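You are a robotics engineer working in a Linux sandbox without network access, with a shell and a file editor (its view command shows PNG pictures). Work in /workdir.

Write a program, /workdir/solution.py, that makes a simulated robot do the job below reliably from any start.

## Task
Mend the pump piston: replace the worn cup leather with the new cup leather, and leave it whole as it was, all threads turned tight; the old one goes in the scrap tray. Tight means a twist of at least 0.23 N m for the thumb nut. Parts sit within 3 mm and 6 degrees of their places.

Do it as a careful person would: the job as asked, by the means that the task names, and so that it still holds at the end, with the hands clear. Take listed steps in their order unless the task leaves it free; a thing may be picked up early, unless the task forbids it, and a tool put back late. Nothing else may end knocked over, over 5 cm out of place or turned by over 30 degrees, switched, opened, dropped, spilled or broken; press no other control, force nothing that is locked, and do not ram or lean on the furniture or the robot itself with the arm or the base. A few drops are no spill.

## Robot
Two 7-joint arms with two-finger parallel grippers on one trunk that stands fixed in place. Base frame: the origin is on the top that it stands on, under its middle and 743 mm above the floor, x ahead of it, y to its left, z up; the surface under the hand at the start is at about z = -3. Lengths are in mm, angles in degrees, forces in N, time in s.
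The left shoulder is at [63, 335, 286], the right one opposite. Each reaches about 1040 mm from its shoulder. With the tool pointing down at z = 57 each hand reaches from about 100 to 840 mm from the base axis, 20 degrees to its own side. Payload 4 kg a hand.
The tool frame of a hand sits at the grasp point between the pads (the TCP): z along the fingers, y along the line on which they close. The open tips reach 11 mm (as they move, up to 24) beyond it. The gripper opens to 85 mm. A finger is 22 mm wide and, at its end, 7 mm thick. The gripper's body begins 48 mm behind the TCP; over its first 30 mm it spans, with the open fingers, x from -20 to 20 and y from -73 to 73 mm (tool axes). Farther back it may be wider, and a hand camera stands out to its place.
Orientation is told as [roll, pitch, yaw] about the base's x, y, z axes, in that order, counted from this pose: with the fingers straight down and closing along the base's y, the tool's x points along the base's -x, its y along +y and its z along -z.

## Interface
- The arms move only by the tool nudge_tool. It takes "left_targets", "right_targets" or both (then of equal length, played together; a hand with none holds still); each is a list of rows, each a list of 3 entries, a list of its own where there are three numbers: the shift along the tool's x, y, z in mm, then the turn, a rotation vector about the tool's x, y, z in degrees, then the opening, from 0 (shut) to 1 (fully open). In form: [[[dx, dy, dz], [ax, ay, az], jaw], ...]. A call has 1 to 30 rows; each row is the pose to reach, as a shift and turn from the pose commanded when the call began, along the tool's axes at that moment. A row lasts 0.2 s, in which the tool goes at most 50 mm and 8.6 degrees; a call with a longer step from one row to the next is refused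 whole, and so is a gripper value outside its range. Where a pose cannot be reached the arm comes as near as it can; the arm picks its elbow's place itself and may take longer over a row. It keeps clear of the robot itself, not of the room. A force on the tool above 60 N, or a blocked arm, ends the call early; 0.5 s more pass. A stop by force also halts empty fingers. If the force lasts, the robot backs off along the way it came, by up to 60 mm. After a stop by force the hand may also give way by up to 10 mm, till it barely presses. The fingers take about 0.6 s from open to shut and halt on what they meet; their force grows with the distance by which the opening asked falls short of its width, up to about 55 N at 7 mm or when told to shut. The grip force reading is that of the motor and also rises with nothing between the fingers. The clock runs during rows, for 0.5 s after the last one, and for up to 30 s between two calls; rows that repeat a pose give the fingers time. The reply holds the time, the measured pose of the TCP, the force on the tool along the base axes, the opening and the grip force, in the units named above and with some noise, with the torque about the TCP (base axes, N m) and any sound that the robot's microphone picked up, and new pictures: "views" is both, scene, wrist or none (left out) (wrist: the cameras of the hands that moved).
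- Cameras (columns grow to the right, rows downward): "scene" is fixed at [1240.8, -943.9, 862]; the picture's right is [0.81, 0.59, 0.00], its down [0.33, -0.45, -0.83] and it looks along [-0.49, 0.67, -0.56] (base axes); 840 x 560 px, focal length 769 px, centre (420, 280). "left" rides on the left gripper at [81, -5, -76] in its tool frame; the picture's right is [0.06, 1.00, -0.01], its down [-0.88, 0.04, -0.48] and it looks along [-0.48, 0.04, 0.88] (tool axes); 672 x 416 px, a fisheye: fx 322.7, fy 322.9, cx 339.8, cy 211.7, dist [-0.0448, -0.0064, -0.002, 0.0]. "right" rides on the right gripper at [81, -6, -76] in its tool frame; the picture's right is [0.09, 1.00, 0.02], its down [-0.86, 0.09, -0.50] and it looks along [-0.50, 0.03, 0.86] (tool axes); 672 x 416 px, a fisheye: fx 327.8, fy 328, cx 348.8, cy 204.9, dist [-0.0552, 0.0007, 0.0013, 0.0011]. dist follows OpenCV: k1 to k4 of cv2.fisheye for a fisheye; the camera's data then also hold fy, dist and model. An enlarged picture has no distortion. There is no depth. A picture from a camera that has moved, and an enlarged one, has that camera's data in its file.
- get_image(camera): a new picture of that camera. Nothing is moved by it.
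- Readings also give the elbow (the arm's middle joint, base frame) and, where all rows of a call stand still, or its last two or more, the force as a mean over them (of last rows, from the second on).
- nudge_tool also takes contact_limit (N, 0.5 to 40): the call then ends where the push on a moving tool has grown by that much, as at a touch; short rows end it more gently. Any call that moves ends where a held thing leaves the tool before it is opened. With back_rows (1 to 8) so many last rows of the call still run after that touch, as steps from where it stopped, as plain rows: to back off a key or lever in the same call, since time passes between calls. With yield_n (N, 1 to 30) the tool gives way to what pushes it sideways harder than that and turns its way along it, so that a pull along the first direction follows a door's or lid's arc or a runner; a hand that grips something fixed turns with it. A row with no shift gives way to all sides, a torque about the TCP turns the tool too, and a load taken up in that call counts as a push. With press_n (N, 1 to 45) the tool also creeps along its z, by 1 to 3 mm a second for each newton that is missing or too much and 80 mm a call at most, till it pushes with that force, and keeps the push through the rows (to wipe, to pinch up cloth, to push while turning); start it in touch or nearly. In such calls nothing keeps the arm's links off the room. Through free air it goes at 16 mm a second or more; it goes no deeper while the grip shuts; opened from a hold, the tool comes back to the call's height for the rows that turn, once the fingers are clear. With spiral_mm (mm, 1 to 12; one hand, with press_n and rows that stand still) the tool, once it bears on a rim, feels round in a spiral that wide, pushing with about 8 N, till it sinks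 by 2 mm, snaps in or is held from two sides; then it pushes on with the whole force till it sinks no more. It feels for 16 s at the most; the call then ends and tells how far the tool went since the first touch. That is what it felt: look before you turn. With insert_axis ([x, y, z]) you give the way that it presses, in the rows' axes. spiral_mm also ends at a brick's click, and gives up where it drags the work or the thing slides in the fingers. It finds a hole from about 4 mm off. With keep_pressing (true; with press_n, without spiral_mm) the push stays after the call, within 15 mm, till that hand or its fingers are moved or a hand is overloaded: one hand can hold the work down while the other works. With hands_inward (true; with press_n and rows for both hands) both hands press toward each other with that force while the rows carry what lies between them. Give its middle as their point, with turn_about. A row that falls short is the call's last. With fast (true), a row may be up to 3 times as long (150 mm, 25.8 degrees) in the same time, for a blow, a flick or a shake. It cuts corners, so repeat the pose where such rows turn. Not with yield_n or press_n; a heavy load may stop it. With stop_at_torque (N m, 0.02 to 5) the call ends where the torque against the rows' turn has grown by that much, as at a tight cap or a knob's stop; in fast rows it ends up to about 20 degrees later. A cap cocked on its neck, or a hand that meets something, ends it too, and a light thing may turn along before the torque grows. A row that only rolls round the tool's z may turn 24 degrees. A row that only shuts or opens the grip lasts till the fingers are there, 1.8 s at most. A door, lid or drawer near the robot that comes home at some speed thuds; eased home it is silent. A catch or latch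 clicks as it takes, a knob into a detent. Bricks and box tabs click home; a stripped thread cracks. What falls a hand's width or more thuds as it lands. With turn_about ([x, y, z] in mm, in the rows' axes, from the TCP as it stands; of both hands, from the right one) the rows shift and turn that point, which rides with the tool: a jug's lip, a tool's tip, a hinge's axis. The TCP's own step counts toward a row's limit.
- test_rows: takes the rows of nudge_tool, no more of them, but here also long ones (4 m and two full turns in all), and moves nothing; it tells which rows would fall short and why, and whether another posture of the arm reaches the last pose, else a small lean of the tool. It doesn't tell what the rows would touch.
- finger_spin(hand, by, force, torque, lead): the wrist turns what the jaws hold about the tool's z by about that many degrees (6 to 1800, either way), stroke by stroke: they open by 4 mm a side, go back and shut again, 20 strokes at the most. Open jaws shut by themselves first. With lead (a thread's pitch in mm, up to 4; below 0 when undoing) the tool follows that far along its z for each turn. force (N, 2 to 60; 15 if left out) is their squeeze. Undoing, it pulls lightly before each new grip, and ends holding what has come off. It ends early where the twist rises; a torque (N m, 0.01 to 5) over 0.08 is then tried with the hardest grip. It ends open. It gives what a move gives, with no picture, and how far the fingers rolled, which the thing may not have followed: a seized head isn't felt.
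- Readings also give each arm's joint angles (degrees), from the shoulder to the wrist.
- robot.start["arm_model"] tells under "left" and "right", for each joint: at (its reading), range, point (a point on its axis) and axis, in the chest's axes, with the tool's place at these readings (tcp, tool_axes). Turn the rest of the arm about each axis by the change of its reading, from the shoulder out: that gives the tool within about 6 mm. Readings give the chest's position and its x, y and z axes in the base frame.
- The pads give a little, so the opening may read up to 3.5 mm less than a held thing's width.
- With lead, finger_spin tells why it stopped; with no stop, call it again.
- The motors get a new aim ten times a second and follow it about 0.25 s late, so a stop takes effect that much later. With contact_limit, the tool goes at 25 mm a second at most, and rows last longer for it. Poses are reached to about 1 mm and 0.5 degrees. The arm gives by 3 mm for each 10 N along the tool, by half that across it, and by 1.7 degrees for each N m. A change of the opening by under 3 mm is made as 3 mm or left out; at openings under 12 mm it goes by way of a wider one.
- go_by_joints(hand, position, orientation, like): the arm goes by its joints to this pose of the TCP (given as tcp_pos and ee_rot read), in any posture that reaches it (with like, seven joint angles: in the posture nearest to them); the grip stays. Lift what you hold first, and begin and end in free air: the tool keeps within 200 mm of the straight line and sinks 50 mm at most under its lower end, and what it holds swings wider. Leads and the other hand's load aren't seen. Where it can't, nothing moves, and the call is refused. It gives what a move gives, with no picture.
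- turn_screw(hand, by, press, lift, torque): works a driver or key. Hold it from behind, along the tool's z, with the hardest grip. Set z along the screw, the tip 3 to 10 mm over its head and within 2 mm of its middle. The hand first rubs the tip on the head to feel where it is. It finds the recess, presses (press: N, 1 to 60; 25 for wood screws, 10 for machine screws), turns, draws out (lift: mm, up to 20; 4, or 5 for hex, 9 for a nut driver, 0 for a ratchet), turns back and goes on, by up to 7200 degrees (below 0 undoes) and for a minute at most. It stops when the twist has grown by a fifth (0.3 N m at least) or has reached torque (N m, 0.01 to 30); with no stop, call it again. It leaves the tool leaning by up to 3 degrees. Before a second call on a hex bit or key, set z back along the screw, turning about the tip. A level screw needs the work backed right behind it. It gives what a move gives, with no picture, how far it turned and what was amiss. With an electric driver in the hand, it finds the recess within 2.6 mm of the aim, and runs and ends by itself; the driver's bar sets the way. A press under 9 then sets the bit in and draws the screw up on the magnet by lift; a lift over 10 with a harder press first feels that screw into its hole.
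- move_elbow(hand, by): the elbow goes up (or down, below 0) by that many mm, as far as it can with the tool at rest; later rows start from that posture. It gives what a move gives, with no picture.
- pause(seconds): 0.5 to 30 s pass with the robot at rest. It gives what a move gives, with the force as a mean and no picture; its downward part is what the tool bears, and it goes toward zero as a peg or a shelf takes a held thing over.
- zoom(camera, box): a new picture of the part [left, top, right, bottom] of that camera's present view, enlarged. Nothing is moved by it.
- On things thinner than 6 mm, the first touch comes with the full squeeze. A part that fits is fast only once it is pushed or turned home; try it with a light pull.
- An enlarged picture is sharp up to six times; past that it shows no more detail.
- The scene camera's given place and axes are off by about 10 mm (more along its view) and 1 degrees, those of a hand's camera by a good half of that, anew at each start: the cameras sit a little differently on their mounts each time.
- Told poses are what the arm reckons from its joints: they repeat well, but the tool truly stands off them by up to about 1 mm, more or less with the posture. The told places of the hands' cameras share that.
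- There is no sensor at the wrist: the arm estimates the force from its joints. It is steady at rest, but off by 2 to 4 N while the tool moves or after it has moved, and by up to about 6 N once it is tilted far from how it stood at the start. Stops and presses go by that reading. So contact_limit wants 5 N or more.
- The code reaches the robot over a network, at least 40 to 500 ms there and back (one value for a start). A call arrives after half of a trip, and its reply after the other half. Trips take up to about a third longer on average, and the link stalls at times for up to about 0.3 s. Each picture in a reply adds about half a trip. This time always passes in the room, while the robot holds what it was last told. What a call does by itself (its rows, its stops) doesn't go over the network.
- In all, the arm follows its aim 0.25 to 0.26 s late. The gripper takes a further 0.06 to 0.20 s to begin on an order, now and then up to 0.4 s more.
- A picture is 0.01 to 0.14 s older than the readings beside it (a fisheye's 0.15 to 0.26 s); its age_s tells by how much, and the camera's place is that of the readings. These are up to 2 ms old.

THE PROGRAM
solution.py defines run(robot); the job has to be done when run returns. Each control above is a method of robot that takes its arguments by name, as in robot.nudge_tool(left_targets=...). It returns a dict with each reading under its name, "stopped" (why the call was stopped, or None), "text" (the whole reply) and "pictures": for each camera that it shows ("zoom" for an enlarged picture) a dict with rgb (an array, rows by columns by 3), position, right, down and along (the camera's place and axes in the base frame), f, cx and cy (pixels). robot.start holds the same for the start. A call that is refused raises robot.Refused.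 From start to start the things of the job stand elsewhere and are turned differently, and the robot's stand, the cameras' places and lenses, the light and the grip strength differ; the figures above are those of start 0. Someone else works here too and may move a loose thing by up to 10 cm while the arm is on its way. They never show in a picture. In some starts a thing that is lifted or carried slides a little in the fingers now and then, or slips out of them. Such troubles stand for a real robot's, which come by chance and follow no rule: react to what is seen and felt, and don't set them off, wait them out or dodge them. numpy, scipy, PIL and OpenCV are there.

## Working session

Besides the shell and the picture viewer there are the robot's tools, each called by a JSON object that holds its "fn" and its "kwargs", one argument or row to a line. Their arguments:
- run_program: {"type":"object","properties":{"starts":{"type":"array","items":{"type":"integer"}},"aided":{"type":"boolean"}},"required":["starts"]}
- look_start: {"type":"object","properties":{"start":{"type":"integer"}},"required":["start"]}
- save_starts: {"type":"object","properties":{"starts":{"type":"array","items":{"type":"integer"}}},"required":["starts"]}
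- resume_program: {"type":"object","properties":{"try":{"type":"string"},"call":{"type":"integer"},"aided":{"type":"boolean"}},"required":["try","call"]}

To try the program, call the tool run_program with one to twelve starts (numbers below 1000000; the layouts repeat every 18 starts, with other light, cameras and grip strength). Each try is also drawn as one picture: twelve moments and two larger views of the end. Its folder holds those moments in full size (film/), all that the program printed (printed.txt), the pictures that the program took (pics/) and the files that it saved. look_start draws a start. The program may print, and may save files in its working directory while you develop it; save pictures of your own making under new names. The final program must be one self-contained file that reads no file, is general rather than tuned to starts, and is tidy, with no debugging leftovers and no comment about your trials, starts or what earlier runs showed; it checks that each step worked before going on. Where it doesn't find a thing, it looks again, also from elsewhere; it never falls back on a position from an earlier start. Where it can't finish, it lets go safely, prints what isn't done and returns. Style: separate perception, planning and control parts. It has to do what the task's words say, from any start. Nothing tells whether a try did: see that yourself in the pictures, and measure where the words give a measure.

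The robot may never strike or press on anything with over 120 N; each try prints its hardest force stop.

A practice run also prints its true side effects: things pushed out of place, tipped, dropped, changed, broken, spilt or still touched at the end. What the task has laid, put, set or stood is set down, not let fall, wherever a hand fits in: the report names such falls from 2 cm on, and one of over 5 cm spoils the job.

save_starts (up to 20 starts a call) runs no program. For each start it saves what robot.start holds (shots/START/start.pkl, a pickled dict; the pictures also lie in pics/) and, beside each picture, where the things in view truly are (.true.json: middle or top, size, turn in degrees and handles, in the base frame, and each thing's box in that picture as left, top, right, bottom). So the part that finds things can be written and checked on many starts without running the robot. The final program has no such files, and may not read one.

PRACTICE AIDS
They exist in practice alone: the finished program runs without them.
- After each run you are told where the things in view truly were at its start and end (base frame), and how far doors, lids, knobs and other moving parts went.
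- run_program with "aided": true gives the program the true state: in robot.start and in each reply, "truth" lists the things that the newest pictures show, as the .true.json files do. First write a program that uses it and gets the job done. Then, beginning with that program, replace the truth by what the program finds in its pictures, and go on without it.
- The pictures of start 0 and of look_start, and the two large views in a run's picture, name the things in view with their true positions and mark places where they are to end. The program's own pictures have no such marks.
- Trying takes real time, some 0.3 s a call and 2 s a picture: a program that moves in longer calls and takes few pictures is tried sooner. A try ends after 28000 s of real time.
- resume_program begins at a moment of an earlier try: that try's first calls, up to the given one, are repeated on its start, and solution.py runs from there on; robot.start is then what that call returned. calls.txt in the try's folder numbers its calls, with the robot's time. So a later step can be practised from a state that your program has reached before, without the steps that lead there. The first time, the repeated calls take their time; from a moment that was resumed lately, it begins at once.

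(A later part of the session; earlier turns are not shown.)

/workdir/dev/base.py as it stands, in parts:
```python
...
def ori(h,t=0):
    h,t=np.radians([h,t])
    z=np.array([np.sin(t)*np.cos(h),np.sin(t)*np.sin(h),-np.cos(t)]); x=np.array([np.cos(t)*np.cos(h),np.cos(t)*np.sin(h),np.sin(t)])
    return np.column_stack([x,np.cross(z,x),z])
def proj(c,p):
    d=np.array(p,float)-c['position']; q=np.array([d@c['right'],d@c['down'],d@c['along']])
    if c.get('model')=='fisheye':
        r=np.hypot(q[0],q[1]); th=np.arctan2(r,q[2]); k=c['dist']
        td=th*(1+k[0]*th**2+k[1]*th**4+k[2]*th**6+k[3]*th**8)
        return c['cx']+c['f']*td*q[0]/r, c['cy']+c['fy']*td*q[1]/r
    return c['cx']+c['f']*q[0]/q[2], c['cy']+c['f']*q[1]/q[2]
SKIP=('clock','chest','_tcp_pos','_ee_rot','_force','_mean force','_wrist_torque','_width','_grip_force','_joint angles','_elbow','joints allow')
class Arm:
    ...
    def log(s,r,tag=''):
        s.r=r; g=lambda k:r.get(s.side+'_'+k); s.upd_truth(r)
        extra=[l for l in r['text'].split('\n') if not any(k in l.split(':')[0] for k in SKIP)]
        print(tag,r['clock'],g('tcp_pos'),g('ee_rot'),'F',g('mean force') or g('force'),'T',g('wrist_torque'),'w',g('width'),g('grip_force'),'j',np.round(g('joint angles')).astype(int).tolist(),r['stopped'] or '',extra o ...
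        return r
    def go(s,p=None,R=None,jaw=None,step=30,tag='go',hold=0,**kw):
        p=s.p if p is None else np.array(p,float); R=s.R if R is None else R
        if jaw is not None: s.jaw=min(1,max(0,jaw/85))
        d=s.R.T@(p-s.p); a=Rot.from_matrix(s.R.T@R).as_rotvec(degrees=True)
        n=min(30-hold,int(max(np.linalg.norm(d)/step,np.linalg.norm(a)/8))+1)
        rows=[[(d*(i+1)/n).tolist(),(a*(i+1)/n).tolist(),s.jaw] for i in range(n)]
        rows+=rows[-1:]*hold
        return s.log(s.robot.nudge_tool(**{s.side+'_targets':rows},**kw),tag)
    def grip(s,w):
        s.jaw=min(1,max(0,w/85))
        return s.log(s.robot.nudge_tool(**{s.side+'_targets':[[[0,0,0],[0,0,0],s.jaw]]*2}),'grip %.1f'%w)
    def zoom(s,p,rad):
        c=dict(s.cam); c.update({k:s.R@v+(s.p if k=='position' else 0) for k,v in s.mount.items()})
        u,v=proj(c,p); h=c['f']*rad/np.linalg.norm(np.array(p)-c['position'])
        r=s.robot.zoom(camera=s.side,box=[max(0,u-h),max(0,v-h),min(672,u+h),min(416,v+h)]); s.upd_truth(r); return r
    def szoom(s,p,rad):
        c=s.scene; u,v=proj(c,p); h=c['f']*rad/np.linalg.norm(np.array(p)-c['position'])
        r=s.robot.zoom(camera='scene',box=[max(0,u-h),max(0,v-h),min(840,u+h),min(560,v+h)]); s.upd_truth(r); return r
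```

{"fn": "resume_program", "kwargs": {
  "try": "008_start0",
  "call": 99,
  "aided": true
}}

```text
start 0: the program ran to its end; ended at 423 s after 23 calls; force stops 0; side effects: piston worn is still touched; piston follower is still touched; picture: runs/009_start0/film.png
truly, at the start (base frame, mm): new cup leather middle [551.0, 51.0, 5.0], turned -109.0 degrees; brass follower middle [589.0, -119.0, 39.0], turned -5.0 degrees; valve rubber middle [589.0, -119.0, 54.0], turned -5.0 degrees; valve weight middle [589.0, -119.0, 64.0], turned -5.0 degrees; valve cage middle [589.0, -119.0, 62.0], turned -5.0 degrees; thumb nut middle [589.0, -119.0, 99.0], turned -5.0 degrees; worn cup leather middle [589.0, -119.0, 32.0], turned -5.0 degrees; scrap tray top [878.0, -144.0, 0.0], turned 3.0 degrees; pump piston leaflet middle [517.0, 223.0, 139.0], turned -7.0 degrees; firebrick middle [342.0, -280.0, 8.0], turned -23.0 degrees
truly, at the end (base frame, mm): new cup leather middle [551.0, 51.0, 5.0], turned -109.0 degrees; brass follower middle [589.0, -119.0, 134.0], turned -6.0 degrees; valve rubber middle [599.0, -261.0, 0.0], turned -7.0 degrees; valve weight middle [448.0, -296.0, 3.0], turned -13.0 degrees; valve cage middle [700.0, -260.0, 26.0], turned -6.0 degrees; thumb nut middle [481.0, -220.0, 4.0], turned 165.0 degrees; worn cup leather middle [589.0, -119.0, 32.0], turned -6.0 degrees; scrap tray top [878.0, -144.0, 0.0], turned 3.0 degrees; firebrick middle [342.0, -280.0, 8.0], turned -23.0 degrees; scrap tray middle [878.0, -144.0, 8.0], turned 3.0 degrees; pump piston leaflet middle [517.0, 223.0, 139.0], turned -7.0 degrees
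 -1.3, -0.4] T [0.15, 0.23, 0.01] w 38.3 0.0 j [41, 63, 24, 2, -24, 115, -77]  ['left hand out of reach, approached as far as the arm can: row 15 (row 15: joint 4 at its end (1 is at the shoulder); short by 11.0 mm and 8.0 degrees)']
go 401.6 [588.5, -119.9, 150.0] [-0.2, 0.0, -120.0] F [0.5, -1.6, 0.5] T [0.29, -0.07, -0.09] w 38.3 0.1 j [46, 65, 31, 27, -28, 91, -93]  
go 402.7 [589.1, -118.2, 139.5] [0.2, -0.2, -119.9] F [0.3, -1.8, 0.2] T [0.34, -0.08, -0.06] w 38.3 0.1 j [47, 65, 31, 30, -28, 88, -92]  
go 406.7 [588.9, -119.4, 64.0] [0.1, -0.2, -120.0] F [1.4, -1.0, 1.2] T [0.21, 0.16, -0.04] w 38.3 0.0 j [48, 68, 31, 37, -30, 79, -90]  
grip 0.0 408.2 [589.0, -119.4, 65.0] [-0.3, 0.0, -119.9] F [1.16, -0.88, 1.58] T [0.2, 0.18, -0.11] w 26.7 54.6 j [48, 69, 31, 36, -29, 80, -90]  
up 410.2 [588.9, -119.4, 65.2] [-0.4, 0.0, -119.9] F [1.67, -0.88, -0.23] T [0.14, 0.21, -0.08] w 26.7 54.8 j [48, 69, 31, 36, -29, 80, -90]  
[-0.3, -0.7, 0.0] [584.4, -127.2, 34.2]
up 411.6 [588.8, -119.2, 66.9] [-0.3, 0.0, -119.9] F [1.25, -0.8, -1.24] T [0.2, 0.17, -0.12] w 26.7 54.0 j [48, 69, 31, 36, -29, 80, -90]  
[-0.2, -0.7, 0.0] [584.4, -127.2, 34.2]
up 413.0 [588.8, -119.2, 68.4] [-0.3, 0.0, -119.9] F [0.87, -0.67, -1.66] T [0.17, 0.15, -0.18] w 26.7 55.4 j [48, 69, 31, 36, -29, 80, -90]  
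[-0.2, -0.7, 0.0] [584.4, -127.2, 34.2]
up 414.4 [588.8, -119.1, 69.5] [-0.3, 0.0, -119.9] F [0.82, -0.07, -1.55] T [0.07, 0.17, -0.2] w 26.7 55.3 j [48, 69, 31, 36, -29, 80, -90]  
[-0.2, -0.7, 0.1] [584.4, -127.2, 34.2]
up 415.7 [588.9, -119.2, 71.2] [-0.3, 0.0, -119.9] F [1.25, -0.76, -1.6] T [0.25, 0.26, -0.24] w 26.7 54.4 j [48, 68, 31, 36, -29, 81, -90]  
[-0.5, -0.8, 0.0] [584.4, -127.2, 34.2]
up 417.1 [588.9, -119.3, 72.6] [-0.3, 0.0, -119.9] F [1.33, -0.89, -1.33] T [0.26, 0.24, -0.23] w 26.7 54.9 j [48, 68, 31, 36, -29, 81, -90]  
[-0.2, -0.7, 0.4] [584.4, -127.2, 34.2]
up 418.5 [588.9, -119.3, 73.8] [-0.3, 0.0, -119.9] F [1.8, -0.28, -1.49] T [0.09, 0.39, -0.19] w 26.7 54.9 j [48, 68, 31, 36, -29, 81, -90]  
[-0.3, -0.7, 0.0] [584.4, -127.2, 34.2]
go 422.9 [588.7, -119.2, 161.6] [0.2, -0.2, -119.9] F [2.5, -1.1, -1.3] T [0.2, 0.33, -0.21] w 26.7 54.6 j [46, 65, 31, 27, -28, 92, -93]  
{'name': 'brass follower', 'centre': [589.0, -119.0, 135.0], 'size': [45.0, 45.0, 23.0], 'yaw': -6.0, 'tilt': 0, 'foot_top_z': [123.0, 146.0]} {'name': 'worn cup leather', 'centre': [589.0, -119.0, 32.0], 'size': [55.0, 55.0, 16.0], 'yaw': -6.0, 'tilt': 0, 'foot_top_z': [23.0, 40.0]}
```

```bash
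cd /workdir; head -3 runs/009_start0/printed.txt | cut -c1-700; python3 - <<'EOF'
import glob,json,pickle,cv2,numpy as np,sys
sys.path.insert(0,'dev')
from base import *
fs=sorted(glob.glob('runs/008_start0/pics/*zoom.png'))
out=[]
for f,pk,axs in ((fs[0],1,0),(fs[1],2,1),(fs[2],2,1)):
    c={k:np.array(v) for k,v in json.load(open(f[:-3]+'json')).items()}
    im=cv2.imread(f); im=(255*(im/255.)**0.55).astype(np.uint8); im=cv2.resize(im,None,fx=1.6,fy=1.6)
    p,R=pickle.load(open(f'runs/008_start0/pose{pk}.pkl','rb'))
    for a in range(-100,121,20):
        for z in range(-220,41,20):
            u,v=np.array(proj(c,p+R[:,axs]*a+R[:,2]*z))*1.6
            cv2.circle(im,(int(u),int(v)),3 if a==0 or z%100==0 else 1,(0,255,255),-1)
    out.append(im[:,340:1000])
cv2.imwrite('pics/a.png',np.hstack(out))
EOF
```

```text
{'stopped': None, 'text': 'every row is in reach', 'every row is in reach': '', 'truth': [{'name': 'new cup leather', 'centre': [551.0, 51.0, 5.0], 'size': [55.0, 55.0, 16.0], 'yaw': -109.0, 'tilt': 0, 'foot_top_z': [-3.0, 13.0]}, {'name': 'brass follower', 'centre': [589.0, -119.0, 39.0], 'size': [45.0, 45.0, 23.0], 'yaw': -6.0, 'tilt': 0, 'foot_top_z': [27.0, 50.0]}, {'name': 'valve rubber', 'centre': [599.0, -261.0, 0.0], 'size': [35.0, 35.0, 8.0], 'yaw': -7.0, 'tilt': 0, 'foot_top_z': [-3.0, 4.0]}, {'name': 'valve weight', 'centre': [448.0, -296.0, 3.0], 'size': [25.0, 25.0, 12.0], 'yaw': -13.0, 'tilt': 0, 'foot_top_z': [-3.0, 9.0]}, {'name': 'valve cage', 'centre': [700.0, -260.0, 26.0]
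{'stopped': None, 'text': 'left hand would fall short: row 2 (row 2: joint 6, 7 at its end (1 is at the shoulder); short by 238.0 mm and 107.0 degrees; another posture of the arm reaches the last pose)', 'left hand would fall short': 'row 2 (row 2: joint 6, 7 at its end (1 is at the shoulder); short by 238.0 mm and 107.0 degrees; another posture of the arm reaches the last pose)', 'truth': [{'name': 'new cup leather', 'centre': [551.0, 51.0, 5.0], 'size': [55.0, 55.0, 16.0], 'yaw': -109.0, 'tilt': 0, 'foot_top_z': [-3.0, 13.0]}, {'name': 'brass follower', 'centre': [589.0, -119.0, 39.0], 'size': [45.0, 45.0, 23.0], 'yaw': -6.0, 'tilt': 0, 'foot_top_z': [27.0, 50.0]}, {'name': 'valve rubber',
{'stopped': None, 'text': 'left hand would fall short: row 2 (row 2: joint 4 at its end (1 is at the shoulder); short by 149.0 mm and 43.0 degrees; no clear posture reaches the last pose from here)', 'left hand would fall short': 'row 2 (row 2: joint 4 at its end (1 is at the shoulder); short by 149.0 mm and 43.0 degrees; no clear posture reaches the last pose from here)', 'truth': [{'name': 'new cup leather', 'centre': [551.0, 51.0, 5.0], 'size': [55.0, 55.0, 16.0], 'yaw': -109.0, 'tilt': 0, 'foot_top_z': [-3.0, 13.0]}, {'name': 'brass follower', 'centre': [589.0, -119.0, 39.0], 'size': [45.0, 45.0, 23.0], 'yaw': -6.0, 'tilt': 0, 'foot_top_z': [27.0, 50.0]}, {'name': 'valve rubber', 'centre
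```

View /workdir/pics/a.png

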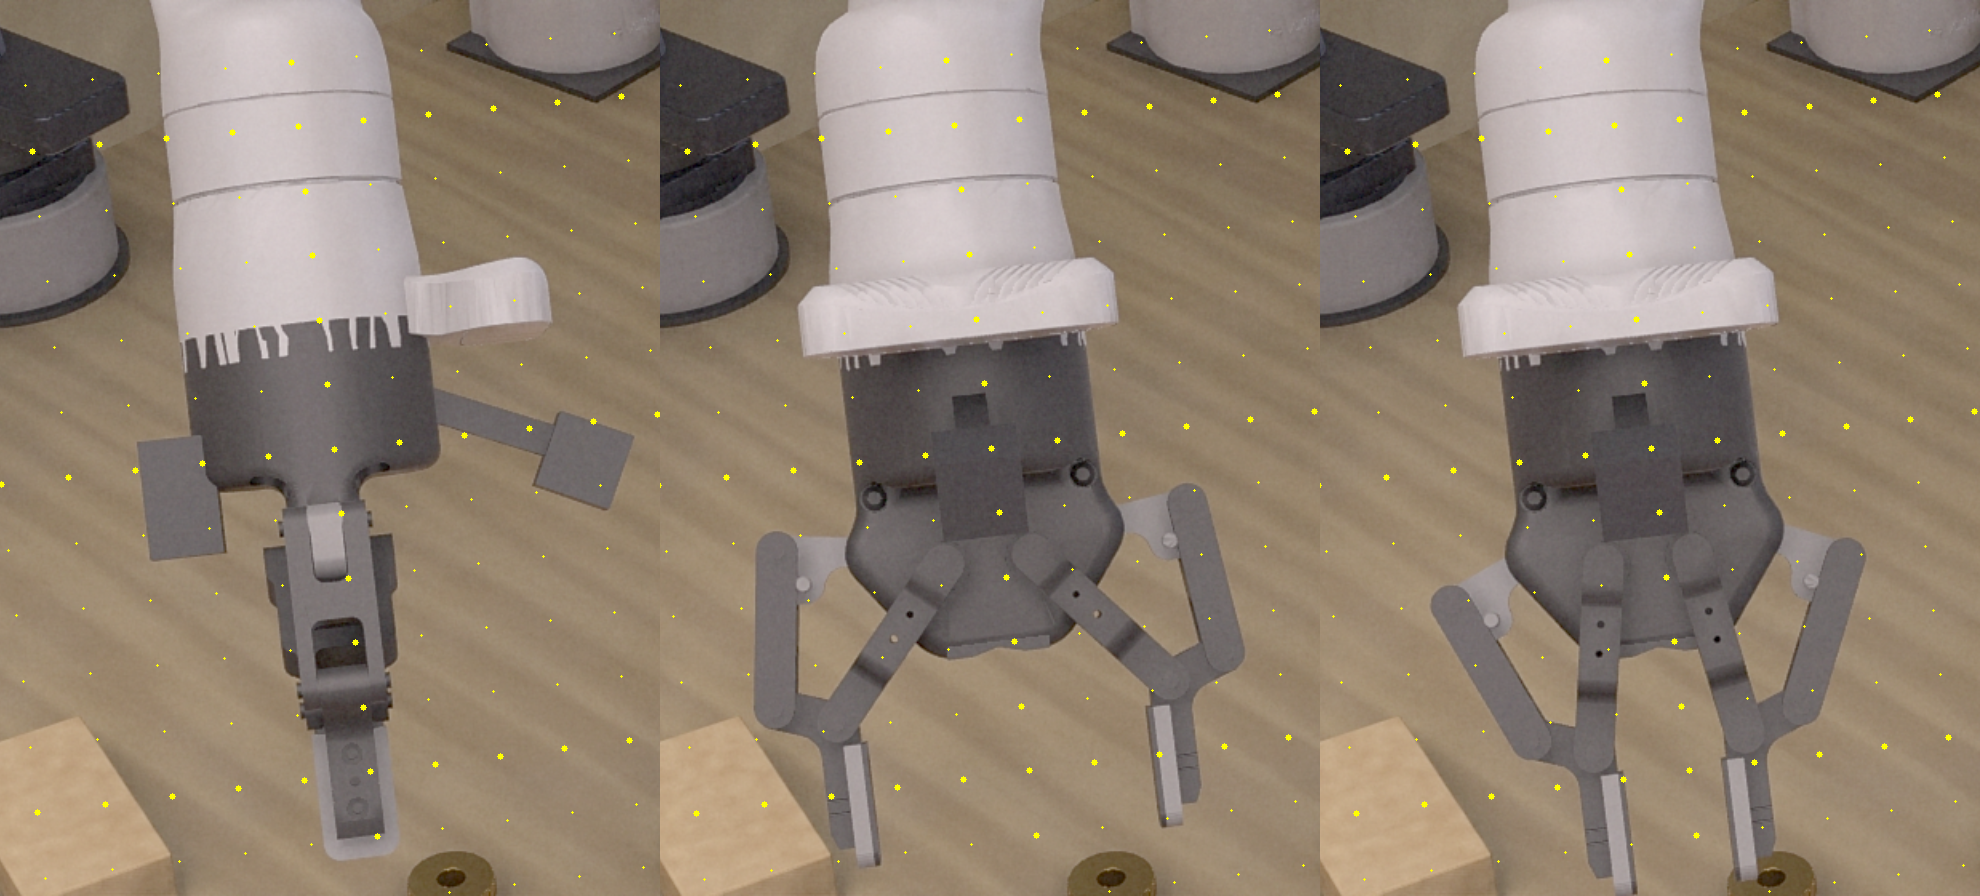

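```bash
cd /workdir; python3 - <<'EOF'
s=open('dev/base.py').read()
s=s.replace("extra=[l for l in r['text'].split('\\n') if not any(k in l.split(':')[0] for k in SKIP)]","extra=[l for l in r['text'].split('\\n') if not any(k in l.split(':')[0] for k in SKIP) and not l.startswith('stopped')]")
s=s.replace("r['stopped'] or '',","(r['stopped'] or '')[:70],")
open('dev/base.py','w').write(s)
EOF
cat > dev/e6.py <<'EOF'
def run(robot):
    a=Arm(robot,'right'); T=a.T
    def st(tag):
        a.szoom([500,-250,0],300); print('####',tag,[(n,T[n]['centre'],T[n]['yaw'],T[n]['tilt']) for n in ('brass follower','worn cup leather')])
    c=np.array(T['brass follower']['centre']); ax=lambda z:np.array([c[0],c[1],z])
    a.go(ax(150),ori(0),jaw=38); a.go(ax(60),ori(0)); a.go(ax(39),ori(0),step=5); a.grip(0)
    a.go(ax(60),ori(0),step=5); st('plain lift')
    a.go(ax(35),ori(0),step=2,contact_limit=15); a.go(R=ori(30)); a.go(ax(60),ori(30),step=5); st('twist')
    a.go(ax(35),ori(30),step=2,contact_limit=6); a.go(a.p+[0,0,1],R=ori(30,8)); a.go(ax(60),ori(30,8),step=5); st('tilt')
    a.go(ax(38),ori(0),step=2,contact_limit=6)
    a.log(robot.nudge_tool(right_targets=[[[0,0,-45],[0,0,0],0]]*2),'jerk'); st('jerk')
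EOF
cat dev/base.py dev/e6.py > solution.py
```

```text
(no output)
```

{"fn": "resume_program", "kwargs": {
  "try": "006_start0",
  "call": 105,
  "aided": true
}}

```text
start 0: the program ran to its end; ended at 431 s after 19 calls; force stops 0; side effects: piston worn is still touched; picture: runs/010_start0/film.png
truly, at the start (base frame, mm): new cup leather middle [551.0, 51.0, 5.0], turned -109.0 degrees; brass follower middle [589.0, -119.0, 39.0], turned -5.0 degrees; valve rubber middle [589.0, -119.0, 54.0], turned -5.0 degrees; valve weight middle [589.0, -119.0, 64.0], turned -5.0 degrees; valve cage middle [589.0, -119.0, 62.0], turned -5.0 degrees; thumb nut middle [589.0, -119.0, 99.0], turned -5.0 degrees; worn cup leather middle [589.0, -119.0, 32.0], turned -5.0 degrees; scrap tray top [878.0, -144.0, 0.0], turned 3.0 degrees; pump piston leaflet middle [517.0, 223.0, 139.0], turned -7.0 degrees; firebrick middle [342.0, -280.0, 8.0], turned -23.0 degrees
truly, at the end (base frame, mm): new cup leather middle [551.0, 51.0, 5.0], turned -109.0 degrees; brass follower middle [492.0, -320.0, 8.0], turned -57.0 degrees; valve rubber middle [599.0, -261.0, 0.0], turned -7.0 degrees; valve weight middle [443.0, -291.0, 3.0], turned -11.0 degrees; valve cage middle [700.0, -260.0, 26.0], turned -6.0 degrees; thumb nut middle [481.0, -220.0, 4.0], turned 165.0 degrees; worn cup leather middle [473.0, -323.0, 73.0], turned -9.0 degrees; scrap tray top [878.0, -144.0, 0.0], turned 3.0 degrees; firebrick middle [342.0, -280.0, 8.0], turned -23.0 degrees; pump piston leaflet middle [517.0, 223.0, 139.0], turned -7.0 degrees; scrap tray middle [878.0, -144.0, 8.0], turned 3.0 degrees
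06.7 [475.0, -322.9, 150.6] [0.2, 0.4, -179.7] F [-0.1, 0.2, 0.7] T [0.04, -0.07, 0.03] w 47.9 52.1 j [-5, 25, -8, 106, 5, 48, -5]  
go 408.4 [475.5, -322.4, 60.4] [0.0, 0.1, 179.8] F [-0.8, -1.1, 4.6] T [0.07, -0.35, 0.03] w 47.9 52.4 j [-3, 35, -6, 111, 6, 34, -7]  
go 410.1 [475.7, -323.2, 44.4] [0.3, 0.3, -180.0] F [-1.6, -2.3, 13.6] T [0.18, -0.25, 0.05] w 47.2 50.3 j [-3, 37, -6, 112, 7, 31, -7]  
grip 0.0 411.4 [475.7, -323.2, 44.4] [0.3, 0.3, -179.9] F [-1.56, -2.25, 13.75] T [0.17, -0.22, 0.06] w 47.2 50.0 j [-3, 37, -6, 112, 7, 31, -7]  
go 412.9 [473.3, -323.2, 53.2] [-0.3, -0.4, -179.8] F [-1.0, -2.3, -0.2] T [0.28, -0.37, -0.03] w 47.2 50.0 j [-5, 36, -8, 111, 8, 33, -8]  
#### plain lift [('brass follower', [488.0, -321.0, 8.0], -57.0, 0), ('worn cup leather', [472.0, -323.0, 37.0], -12.0, 1)]
go 416.2 [475.2, -323.1, 44.4] [0.0, 0.1, 179.7] F [-0.5, -0.9, 1.6] T [0.14, -0.33, 0.06] w 47.2 49.5 j [-4, 37, -7, 112, 8, 31, -8] stopped in row 10 (right hand): the force on the tool changed by as mu 
go 417.8 [474.4, -323.2, 44.6] [-0.2, -0.1, -150.0] F [-0.6, -1.2, 1.4] T [0.16, -0.1, -0.11] w 47.2 49.6 j [-10, 38, -15, 111, 17, 33, 14]  
go 419.4 [474.8, -322.8, 59.0] [-0.3, -0.1, -150.1] F [-1.8, -0.4, 0.1] T [0.09, -0.39, -0.31] w 47.2 49.9 j [-10, 36, -16, 111, 16, 35, 14]  
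#### twist [('brass follower', [490.0, -321.0, 8.0], -57.0, 0), ('worn cup leather', [473.0, -324.0, 42.0], 18.0, 1)]
go 422.9 [475.4, -322.9, 44.3] [0.2, 0.0, -150.1] F [-0.6, -0.5, 2.1] T [0.1, -0.31, 0.0] w 47.2 50.1 j [-9, 38, -14, 112, 17, 32, 13] stopped in row 11 (right hand): the force on the tool changed by as mu 
go 424.1 [474.9, -322.9, 45.4] [-0.1, 7.8, -149.7] F [-1.0, -0.5, 0.0] T [0.23, -0.21, 0.01] w 47.2 49.7 j [-15, 36, -17, 118, 17, 21, 16]  
go 425.5 [474.9, -323.6, 59.6] [-0.1, 8.2, -150.1] F [-0.4, 0.2, 2.0] T [0.05, -0.06, -0.09] w 47.2 49.5 j [-16, 34, -19, 118, 16, 23, 17]  
#### tilt [('brass follower', [492.0, -320.0, 8.0], -57.0, 0), ('worn cup leather', [476.0, -323.0, 43.0], 18.0, 9)]
go 428.9 [476.3, -322.8, 44.2] [-0.2, 0.9, -176.7] F [-0.4, -1.5, 1.7] T [0.09, -0.21, 0.05] w 47.2 49.3 j [-4, 37, -7, 112, 8, 30, -5] stopped in row 11 (right hand): the force on the tool changed by as mu 
jerk 430.1 [475.1, -322.8, 89.8] [-0.2, 0.9, -177.2] F [-1.5, 1.1, 0.7] T [-0.09, -0.33, -0.01] w 47.2 49.6 j [-5, 31, -8, 111, 7, 38, -4]  
#### jerk [('brass follower', [492.0, -320.0, 8.0], -57.0, 0), ('worn cup leather', [473.0, -323.0, 73.0], -9.0, 1)]
```

```bash
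cd /workdir; grep '####' runs/010_start0/printed.txt
```

```text
#### plain lift [('brass follower', [488.0, -321.0, 8.0], -57.0, 0), ('worn cup leather', [472.0, -323.0, 37.0], -12.0, 1)]
#### twist [('brass follower', [490.0, -321.0, 8.0], -57.0, 0), ('worn cup leather', [473.0, -324.0, 42.0], 18.0, 1)]
#### tilt [('brass follower', [492.0, -320.0, 8.0], -57.0, 0), ('worn cup leather', [476.0, -323.0, 43.0], 18.0, 9)]
#### jerk [('brass follower', [492.0, -320.0, 8.0], -57.0, 0), ('worn cup leather', [473.0, -323.0, 73.0], -9.0, 1)]
```

```bash
cd /workdir; cat > dev/e6.py <<'EOF'
def run(robot):
    a=Arm(robot,'right'); T=a.T
    def st(tag):
        a.szoom([500,-250,0],300); print('####',tag,[(T[n]['centre'],T[n]['yaw'],T[n]['tilt']) for n in ('brass follower','worn cup leather')])
        return T['brass follower']['centre'][2]-T['worn cup leather']['centre'][2]<10
    c=np.array([589,-119]); ax=lambda z:np.array([c[0],c[1],z])
    a.go(ax(67),ori(0),jaw=38,step=10); a.go(ax(65),ori(0))
    for k in range(9):
        a.grip(0)
        if k%3==0: a.go(ax(85),ori(0),step=1); s=st('slow')
        if k%3==1: a.go(ax(85),ori(0),step=25); s=st('fast')
        if k%3==2: a.go(R=ori(8)); a.go(R=ori(0)); a.go(ax(85),ori(0),step=5); s=st('twist')
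        a.go(ax(60),ori(0),step=2,contact_limit=10); a.grip(38); a.go(ax(65),ori(0))
    for k in range(4):
        a.grip(0); a.go(ax(85),ori(0),step=3)
        if st('plain'): break
        a.go(ax(60),ori(0),step=2,contact_limit=10); a.grip(38); a.go(ax(65),ori(0))
    a.log(robot.nudge_tool(right_targets=[[[0,0,-30],[0,0,0],0]]*2,fast=True),'jerk'); st('jerk')
    a.go(ax(160),ori(0),step=8)
    c=np.array([520,-340]); a.go(ax(160),ori(0))
    a.go(ax(50),ori(0)); a.go(ax(30),ori(0),step=2,contact_limit=6); a.grip(38); a.grip(0)
    a.go(ax(60),ori(0),step=5); st('table plain lift')
    a.go(ax(30),ori(0),step=2,contact_limit=15); a.go(R=ori(30)); a.go(ax(60),ori(30),step=5); st('twist')
    a.go(ax(30),ori(30),step=2,contact_limit=6); a.go(a.p+[0,0,1],R=ori(30,8)); a.go(ax(60),ori(30,8),step=5); st('tilt')
    print('\n'*1500)
EOF
cat dev/base.py dev/e6.py > solution.py
```

```text
(no output)
```

{"fn": "resume_program", "kwargs": {
  "try": "006_start0",
  "call": 80,
  "aided": true
}}

```text
start 0: the program ran to its end; ended at 505 s after 85 calls; force stops 0; side effects: piston follower is still touched; picture: runs/011_start0/film.png
truly, at the start (base frame, mm): new cup leather middle [551.0, 51.0, 5.0], turned -109.0 degrees; brass follower middle [589.0, -119.0, 39.0], turned -5.0 degrees; valve rubber middle [589.0, -119.0, 54.0], turned -5.0 degrees; valve weight middle [589.0, -119.0, 64.0], turned -5.0 degrees; valve cage middle [589.0, -119.0, 62.0], turned -5.0 degrees; thumb nut middle [589.0, -119.0, 99.0], turned -5.0 degrees; worn cup leather middle [589.0, -119.0, 32.0], turned -5.0 degrees; scrap tray top [878.0, -144.0, 0.0], turned 3.0 degrees; pump piston leaflet middle [517.0, 223.0, 139.0], turned -7.0 degrees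; firebrick middle [342.0, -280.0, 8.0], turned -23.0 degrees
truly, at the end (base frame, mm): new cup leather middle [551.0, 51.0, 5.0], turned -109.0 degrees; brass follower middle [523.0, -338.0, 33.0], turned 15.0 degrees; valve rubber middle [599.0, -261.0, 0.0], turned -7.0 degrees; valve weight middle [448.0, -296.0, 3.0], turned -13.0 degrees; valve cage middle [700.0, -260.0, 26.0], turned -6.0 degrees; thumb nut middle [481.0, -220.0, 4.0], turned 165.0 degrees; worn cup leather middle [524.0, -338.0, 26.0], turned 15.0 degrees; scrap tray top [878.0, -144.0, 0.0], turned 3.0 degrees; firebrick middle [342.0, -280.0, 8.0], turned -23.0 degrees; pump piston leaflet middle [517.0, 223.0, 139.0], turned -7.0 degrees; scrap tray middle [878.0, -144.0, 8.0], turned 3.0 degrees
, 2] stopped in row 16 (right hand): the force on the tool changed by as mu 
go 496.0 [519.9, -340.3, 37.8] [-0.3, 0.0, -149.7] F [-0.1, -0.9, 1.1] T [-0.06, -0.16, -0.08] w 26.1 54.6 j [-7, 42, -8, 103, 8, 36, 25]  
go 497.8 [519.5, -340.3, 59.7] [0.1, 0.0, -150.3] F [0.6, -0.7, -1.4] T [0.19, 0.03, -0.33] w 26.1 54.4 j [-6, 39, -8, 102, 8, 39, 24]  
#### twist [([520.0, -340.0, 33.0], 15.0, 0), ([520.0, -340.0, 26.0], 15.0, 0)]
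go 501.8 [521.1, -339.9, 37.9] [0.1, 0.0, -149.8] F [-1.0, -0.4, 1.0] T [-0.01, -0.35, 0.04] w 26.1 55.5 j [-6, 42, -7, 103, 8, 36, 24] stopped in row 14 (right hand): the force on the tool changed by as mu 
go 503.1 [520.0, -339.4, 39.6] [-0.2, 7.9, -150.1] F [-2.3, -0.1, 2.6] T [0.08, -0.33, 0.04] w 26.1 54.3 j [-12, 39, -11, 110, 6, 25, 28]  
go 504.9 [519.6, -339.9, 59.1] [0.3, 8.0, -150.0] F [0.5, 0.6, -0.1] T [0.03, 0.08, -0.13] w 26.1 54.1 j [-12, 37, -12, 110, 6, 27, 28]  
#### tilt [([524.0, -338.0, 33.0], 15.0, 5), ([524.0, -338.0, 26.0], 15.0, 5)]
```

```bash
cd /workdir; grep '####\|sound\|click' runs/011_start0/printed.txt
```

```text
#### slow [([589.0, -119.0, 58.0], -6.0, 0), ([589.0, -119.0, 50.0], -5.0, 0)]
#### fast [([589.0, -119.0, 59.0], -8.0, 0), ([589.0, -119.0, 32.0], -6.0, 0)]
#### twist [([589.0, -119.0, 59.0], -7.0, 0), ([589.0, -119.0, 51.0], -7.0, 0)]
#### slow [([589.0, -119.0, 59.0], -8.0, 0), ([589.0, -119.0, 32.0], -8.0, 0)]
#### fast [([589.0, -119.0, 59.0], -8.0, 0), ([589.0, -119.0, 52.0], -8.0, 0)]
#### twist [([589.0, -119.0, 58.0], -9.0, 0), ([589.0, -119.0, 51.0], -9.0, 0)]
#### slow [([589.0, -119.0, 59.0], -10.0, 1), ([589.0, -118.0, 52.0], -10.0, 1)]
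#### fast [([589.0, -119.0, 59.0], -15.0, 0), ([589.0, -119.0, 51.0], -15.0, 0)]
#### twist [([589.0, -119.0, 60.0], -15.0, 1), ([589.0, -119.0, 53.0], -15.0, 1)]
#### plain [([589.0, -119.0, 59.0], -14.0, 0), ([589.0, -119.0, 52.0], -14.0, 0)]
#### jerk [([589.0, -119.0, 89.0], -14.0, 0), ([589.0, -119.0, 82.0], -14.0, 0)]
#### table plain lift [([520.0, -340.0, 34.0], -15.0, 0), ([520.0, -340.0, 27.0], -15.0, 0)]
#### twist [([520.0, -340.0, 33.0], 15.0, 0), ([520.0, -340.0, 26.0], 15.0, 0)]
#### tilt [([524.0, -338.0, 33.0], 15.0, 5), ([524.0, -338.0, 26.0], 15.0, 5)]
```

```bash
cd /workdir; mkdir -p dev/src; cat > dev/src/00_geometry.py <<'EOF'
"""Mend the pump piston: take the stack off its rod, swap the cup leather, build it up again.

The file has five parts: geometry, perception, planning, control and the job itself.
Lengths are in mm, angles in degrees, forces in N, all in the robot's base frame.
"""
import itertools
from dataclasses import dataclass, replace
from functools import cached_property

import cv2
import numpy as np
from scipy import ndimage
from scipy.optimize import least_squares
from scipy.spatial.transform import Rotation

# ======================================================================================
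# Geometry
# ======================================================================================

UP = np.array([0.0, 0.0, 1.0])
FULL_OPENING = 85.0


class Trouble(Exception):
    """A step did not work."""


def unit(v):
    return v / (np.linalg.norm(v, axis=-1, keepdims=True) + 1e-12)


def wrap(angle, period=360.0):
    return (angle + period / 2) % period - period / 2


def bearing(v):
    return float(np.degrees(np.arctan2(v[1], v[0])))


def level(heading):
    """The level unit vector of a bearing."""
    return np.array([np.cos(np.radians(heading)), np.sin(np.radians(heading)), 0.0])


def at_height(p, z):
    return np.array([p[0], p[1], z], float)


def apart(a, b):
    """The distance of two points as seen from above."""
    return float(np.hypot(a[0] - b[0], a[1] - b[1]))


def angle_between(a, b):
    return float(np.degrees(np.arccos(np.clip(unit(a) @ unit(b), -1, 1))))


def turn(vector):
    return Rotation.from_rotvec(vector, degrees=True).as_matrix()


def turn_vector(matrix):
    return Rotation.from_matrix(matrix).as_rotvec(degrees=True)


def across(axis):
    """Two unit vectors at right angles to an axis and to each other."""
    first = unit(np.cross(np.eye(3)[np.argmin(np.abs(axis))], axis))
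    return first, np.cross(axis, first)


@dataclass(frozen=True, eq=False)
class Pose:
    """A tool pose with the fingers closing on a level line.

    The hand's camera lies toward heading; tilt swings the fingertips from straight down
    toward heading.
    """
    p: np.ndarray
    heading: float
    tilt: float = 0.0

    @cached_property
    def axes(self):
        ahead, t = level(self.heading), np.radians(self.tilt)
        x, z = np.cos(t) * ahead + np.sin(t) * UP, np.sin(t) * ahead - np.cos(t) * UP
        return np.column_stack([x, level(self.heading - 90), z])

    @staticmethod
    def of(p, axes):
        return Pose(p, bearing(axes[:, 1]) + 90, bearing([-axes[2, 2], axes[2, 0]]))

    def shifted(self, by):
        return replace(self, p=self.p + by)

    def raised(self, by):
        return self.shifted(by * UP)


def tip_reach(opening):
    """How far the fingertips stand beyond the TCP; they swing on links of 57 mm."""
    return float(np.sqrt(57.15 ** 2 - (opening / 2 - 5.4) ** 2) - 32.9)


def hand_boxes(opening):
    """The hand as boxes (low corner, high corner) in the tool frame."""
    half, tip = opening / 2, tip_reach(opening)
    finger = [((-11, half, tip - 38), (11, half + 7, tip)),
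              ((-8, half + 7, tip - 38), (8, half + 13, tip - 6)),
              ((-14, half + 1, tip - 54), (14, half + 32, tip - 37)),
              ((-14, min(half, 20), -84), (14, 62 + half / 4, tip - 54))]
    mirrored = [((a[0], -b[1], a[2]), (b[0], -a[1], b[2])) for a, b in finger]
    body = [((-20, -42, -90), (20, 42, -48)), ((-40, -40, -140), (40, 40, -88)),
            ((38, -16, -110), (95, 16, -70)), ((-58, -20, -112), (-35, 20, -70)),
            ((35, -48, -152), (82, 48, -126))]
    return np.array(finger + mirrored + body, float)


EOF
cat > dev/src/30_control.py <<'EOF'
# ======================================================================================
# Control
# ======================================================================================

TOOL_DOWN = np.diag([-1.0, 1.0, -1.0])


class Hand:
    """One arm with its gripper. Rows count from the commanded pose, so that is kept here."""

    MAX_ROWS = 30
    MAX_CALL_TURN = 150

    def __init__(self, robot, side):
        self.robot, self.side = robot, side
        self.reading = robot.start
        self.opening = min(self.width, FULL_OPENING)
        self.aim_p, self.aim_axes = self.p, self.axes

    def read(self, name):
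        return np.array(self.reading[f"{self.side}_{name}"], float)

    @property
    def p(self):
        return self.read("tcp_pos")

    @property
    def axes(self):
        return Rotation.from_euler("xyz", self.read("ee_rot"), degrees=True).as_matrix() @ TOOL_DOWN

    @property
    def pose(self):
        return Pose.of(self.aim_p, self.aim_axes)

    @property
    def width(self):
        return float(self.read("width"))

    @property
    def force(self):
        return self.read("mean force" if f"{self.side}_mean force" in self.reading else "force")

    @property
    def joints(self):
        return self.read("joint angles")

    def call(self, control, **arguments):
        """Run a control that moves the hand by itself."""
        self.reading = getattr(self.robot, control)(hand=self.side, **arguments)
        self.aim_p, self.aim_axes = self.p, self.axes
        self.opening = 0.0 if self.read("grip_force") > 5 else self.width
        return self.reading

    def follow(self, poses, **options):
        """Go through poses, one row each. Returns why the motion was stopped, or None."""
        poses = list(poses)
        while poses:
            rows = list(itertools.takewhile(lambda row: np.linalg.norm(row[1]) < self.MAX_CALL_TURN,
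                                            map(self._row, poses[:self.MAX_ROWS])))
            batch, poses = poses[:len(rows)], poses[len(rows):]
            self.reading = self.robot.nudge_tool(**{f"{self.side}_targets": rows}, **options)
            stopped = self.reading["stopped"]
            if "out of reach" in self.reading["text"]:
                stopped = stopped or "out of reach"
            self._keep_aim(batch, stopped or "press_n" in options)
            if stopped:
                return stopped
        return None

    def _row(self, pose):
        return [(self.aim_axes.T @ (pose.p - self.aim_p)).tolist(),
                turn_vector(self.aim_axes.T @ pose.axes).tolist(),
                float(np.clip(self.opening / FULL_OPENING, 0, 1))]

    def _keep_aim(self, batch, cut_short):
        """Reckon the commanded pose after a call, and draw it toward the measured one."""
        if cut_short:
            last = min(batch, key=lambda pose: np.linalg.norm(pose.p - self.p))
            way = unit(batch[-1].p - self.aim_p)
            aim = last.p + way * (way @ (self.p - last.p))
        else:
            last, aim = batch[-1], batch[-1].p
        miss, twist = self.p - aim, turn_vector(self.axes @ last.axes.T)
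        self.aim_p = aim + miss * (0.25 if np.linalg.norm(miss) < 2.5 else 1.0)
        self.aim_axes = turn(twist * (0.25 if np.linalg.norm(twist) < 1.2 else 1.0)) @ last.axes

    def go(self, *goals, step=30.0, settle=0, **options):
        """Go through goals on straight lines; a goal's heading counts from the one before."""
        start = self.pose
        start = replace(start, heading=goals[0].heading - wrap(goals[0].heading - start.heading))
        return self.follow(subdivided([start, *goals], step) + [goals[-1]] * settle, **options)

    def set_opening(self, opening):
        self.opening = float(np.clip(opening, 0, FULL_OPENING))
        row = [[0, 0, 0], [0, 0, 0], self.opening / FULL_OPENING]
        self.reading = self.robot.nudge_tool(**{f"{self.side}_targets": [row, row]})


EOF
cat > dev/src/20_planning.py <<'EOF'
# ======================================================================================
# Planning
# ======================================================================================

def subdivided(path, step, turn_step=7.5):
    """The poses along a path, without its first, at most a step apart."""
    poses = []
    for a, b in zip(path, path[1:]):
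        swing = np.hypot(b.heading - a.heading, b.tilt - a.tilt)
        count = int(max(np.linalg.norm(b.p - a.p) / step, swing / turn_step)) + 1
        poses += [between(a, b, (k + 1) / count) for k in range(count)]
    return poses


def between(a, b, share):
    return Pose(a.p + share * (b.p - a.p), a.heading + share * (b.heading - a.heading),
                a.tilt + share * (b.tilt - a.tilt))


class ArmModel:
    """What an arm reaches with its elbow up, and where its links are then."""

    def __init__(self, start, side):
        model = start["arm_model"][side]
        chest, chest_axes = np.array(start["chest position"]), np.array(start["chest axes"])
        points = chest + np.array(model["point"]) @ chest_axes
        self.shoulder = at_height(points[0], points[1][2])
        self.upper = np.linalg.norm(points[3] - points[1])
        self.fore = np.linalg.norm(points[5] - points[3])
        self.hand = np.linalg.norm(chest + np.array(model["tcp"]) @ chest_axes - points[5])
        self.sense = float(np.sign(model["axis"][0][2]))

    def azimuth(self, p):
        return bearing(p - self.shoulder)

    def unwound(self, pose, joints=None):
        """The pose with its heading counted so that turning to it keeps off the wrist's stop."""
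        middle = self.azimuth(pose.p)
        if joints is not None:
            middle += self.sense * (joints[6] + joints[4] * np.cos(np.radians(joints[5])))
        return replace(pose, heading=middle + wrap(pose.heading - middle))

    def links(self, pose):
        """The places of the elbow and the wrist, or None out of reach."""
        wrist = pose.p - self.hand * pose.axes[:, 2]
        span = np.linalg.norm(wrist - self.shoulder)
        if not 270 < span < self.upper + self.fore - 8 or apart(wrist, self.shoulder) < 150:
            return None
        way = (wrist - self.shoulder) / span
        along = (self.upper ** 2 - self.fore ** 2 + span ** 2) / (2 * span)
        rise = unit(UP - way * way[2]) * np.sqrt(self.upper ** 2 - along ** 2)
        return self.shoulder + along * way + rise, wrist

    def posture(self, pose):
        """The seven joint angles at a pose, or None out of reach."""
        links = self.links(pose)
        if links is None:
            return None
        elbow, wrist = links
        azimuth = self.azimuth(wrist)
        upper, fore, side = unit(elbow - self.shoulder), unit(wrist - elbow), level(azimuth + 90)
        x, y, z = pose.axes.T
        under = np.cross(side, fore)
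        roll = wrap(bearing([z @ under, -z @ side]), 180)
        bent = np.cos(np.radians(roll)) * under - np.sin(np.radians(roll)) * side
        hinge = np.cross(fore, bent)
        return np.array([self.sense * azimuth, bearing([upper[2], upper @ level(azimuth)]), 0.0,
                         angle_between(upper, fore), self.sense * roll, bearing([z @ fore, z @ bent]),
                         self.sense * bearing([-y @ hinge, x @ hinge])])

    def reaches(self, pose):
        joints = self.posture(pose)
        return joints is not None and abs(joints[1]) < 115 and abs(joints[5]) < 108


EOF
cat > dev/t_kin.py <<'EOF'
import pickle
st=pickle.load(open('shots/0/start.pkl','rb'))
np.set_printoptions(precision=0,suppress=True)
for side,p,rpy,j in [('right',[588.7,-118.8,200.7],[0,0,-179.6],[10,42,-23,67,16,73,-32]),('right',[470.4,-320.0,42.8],[0,0,180],[2,37,1,113,-1,30,0]),('right',[584.6,-127.5,34.2],[0.1,75,-120],[-5,70,4,113,66,-80,1]),('right',[539.7,-220.0,150.5],[0.2,39.9,-150.2],[18,24,21,131,67,-28,-45]),('left',[588.9,-119.4,64.0],[0,0,-120],[48,68,31,37,-30,79,-90]),('left',[366.2,85.5,346.8],[0,0,0],[29,12,-12,86,2,82,139])]:
    m=ArmModel(st,side); P=Pose.of(np.array(p),Rotation.from_euler('xyz',rpy,degrees=True).as_matrix()@np.diag([-1,1,-1]))
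    print(round(P.heading),round(P.tilt),m.posture(P),j)
EOF
cat dev/src/00* dev/src/20* dev/t_kin.py | python3 -
```

```text
0 0 [ 22.  40.   0.  68.   0.  72. -21.] [10, 42, -23, 67, 16, 73, -32]
0 0 [  1.  37.   0. 113.   0.  30.  -1.] [2, 37, 1, 113, -1, 30, 0]
60 75 [ -9.  70.   0. 113.  68. -76.   3.] [-5, 70, 4, 113, 66, -80, 1]
30 40 [  2.  24.   0. 130.  59. -20. -36.] [18, 24, 21, 131, 67, -28, -45]
60 0 [  40.   67.    0.   36.   -0.   76. -100.] [48, 68, 31, 37, -30, 79, -90]
180 0 [ 39.  11.   0.  87.  -0.  82. 141.] [29, 12, -12, 86, 2, 82, 139]
```

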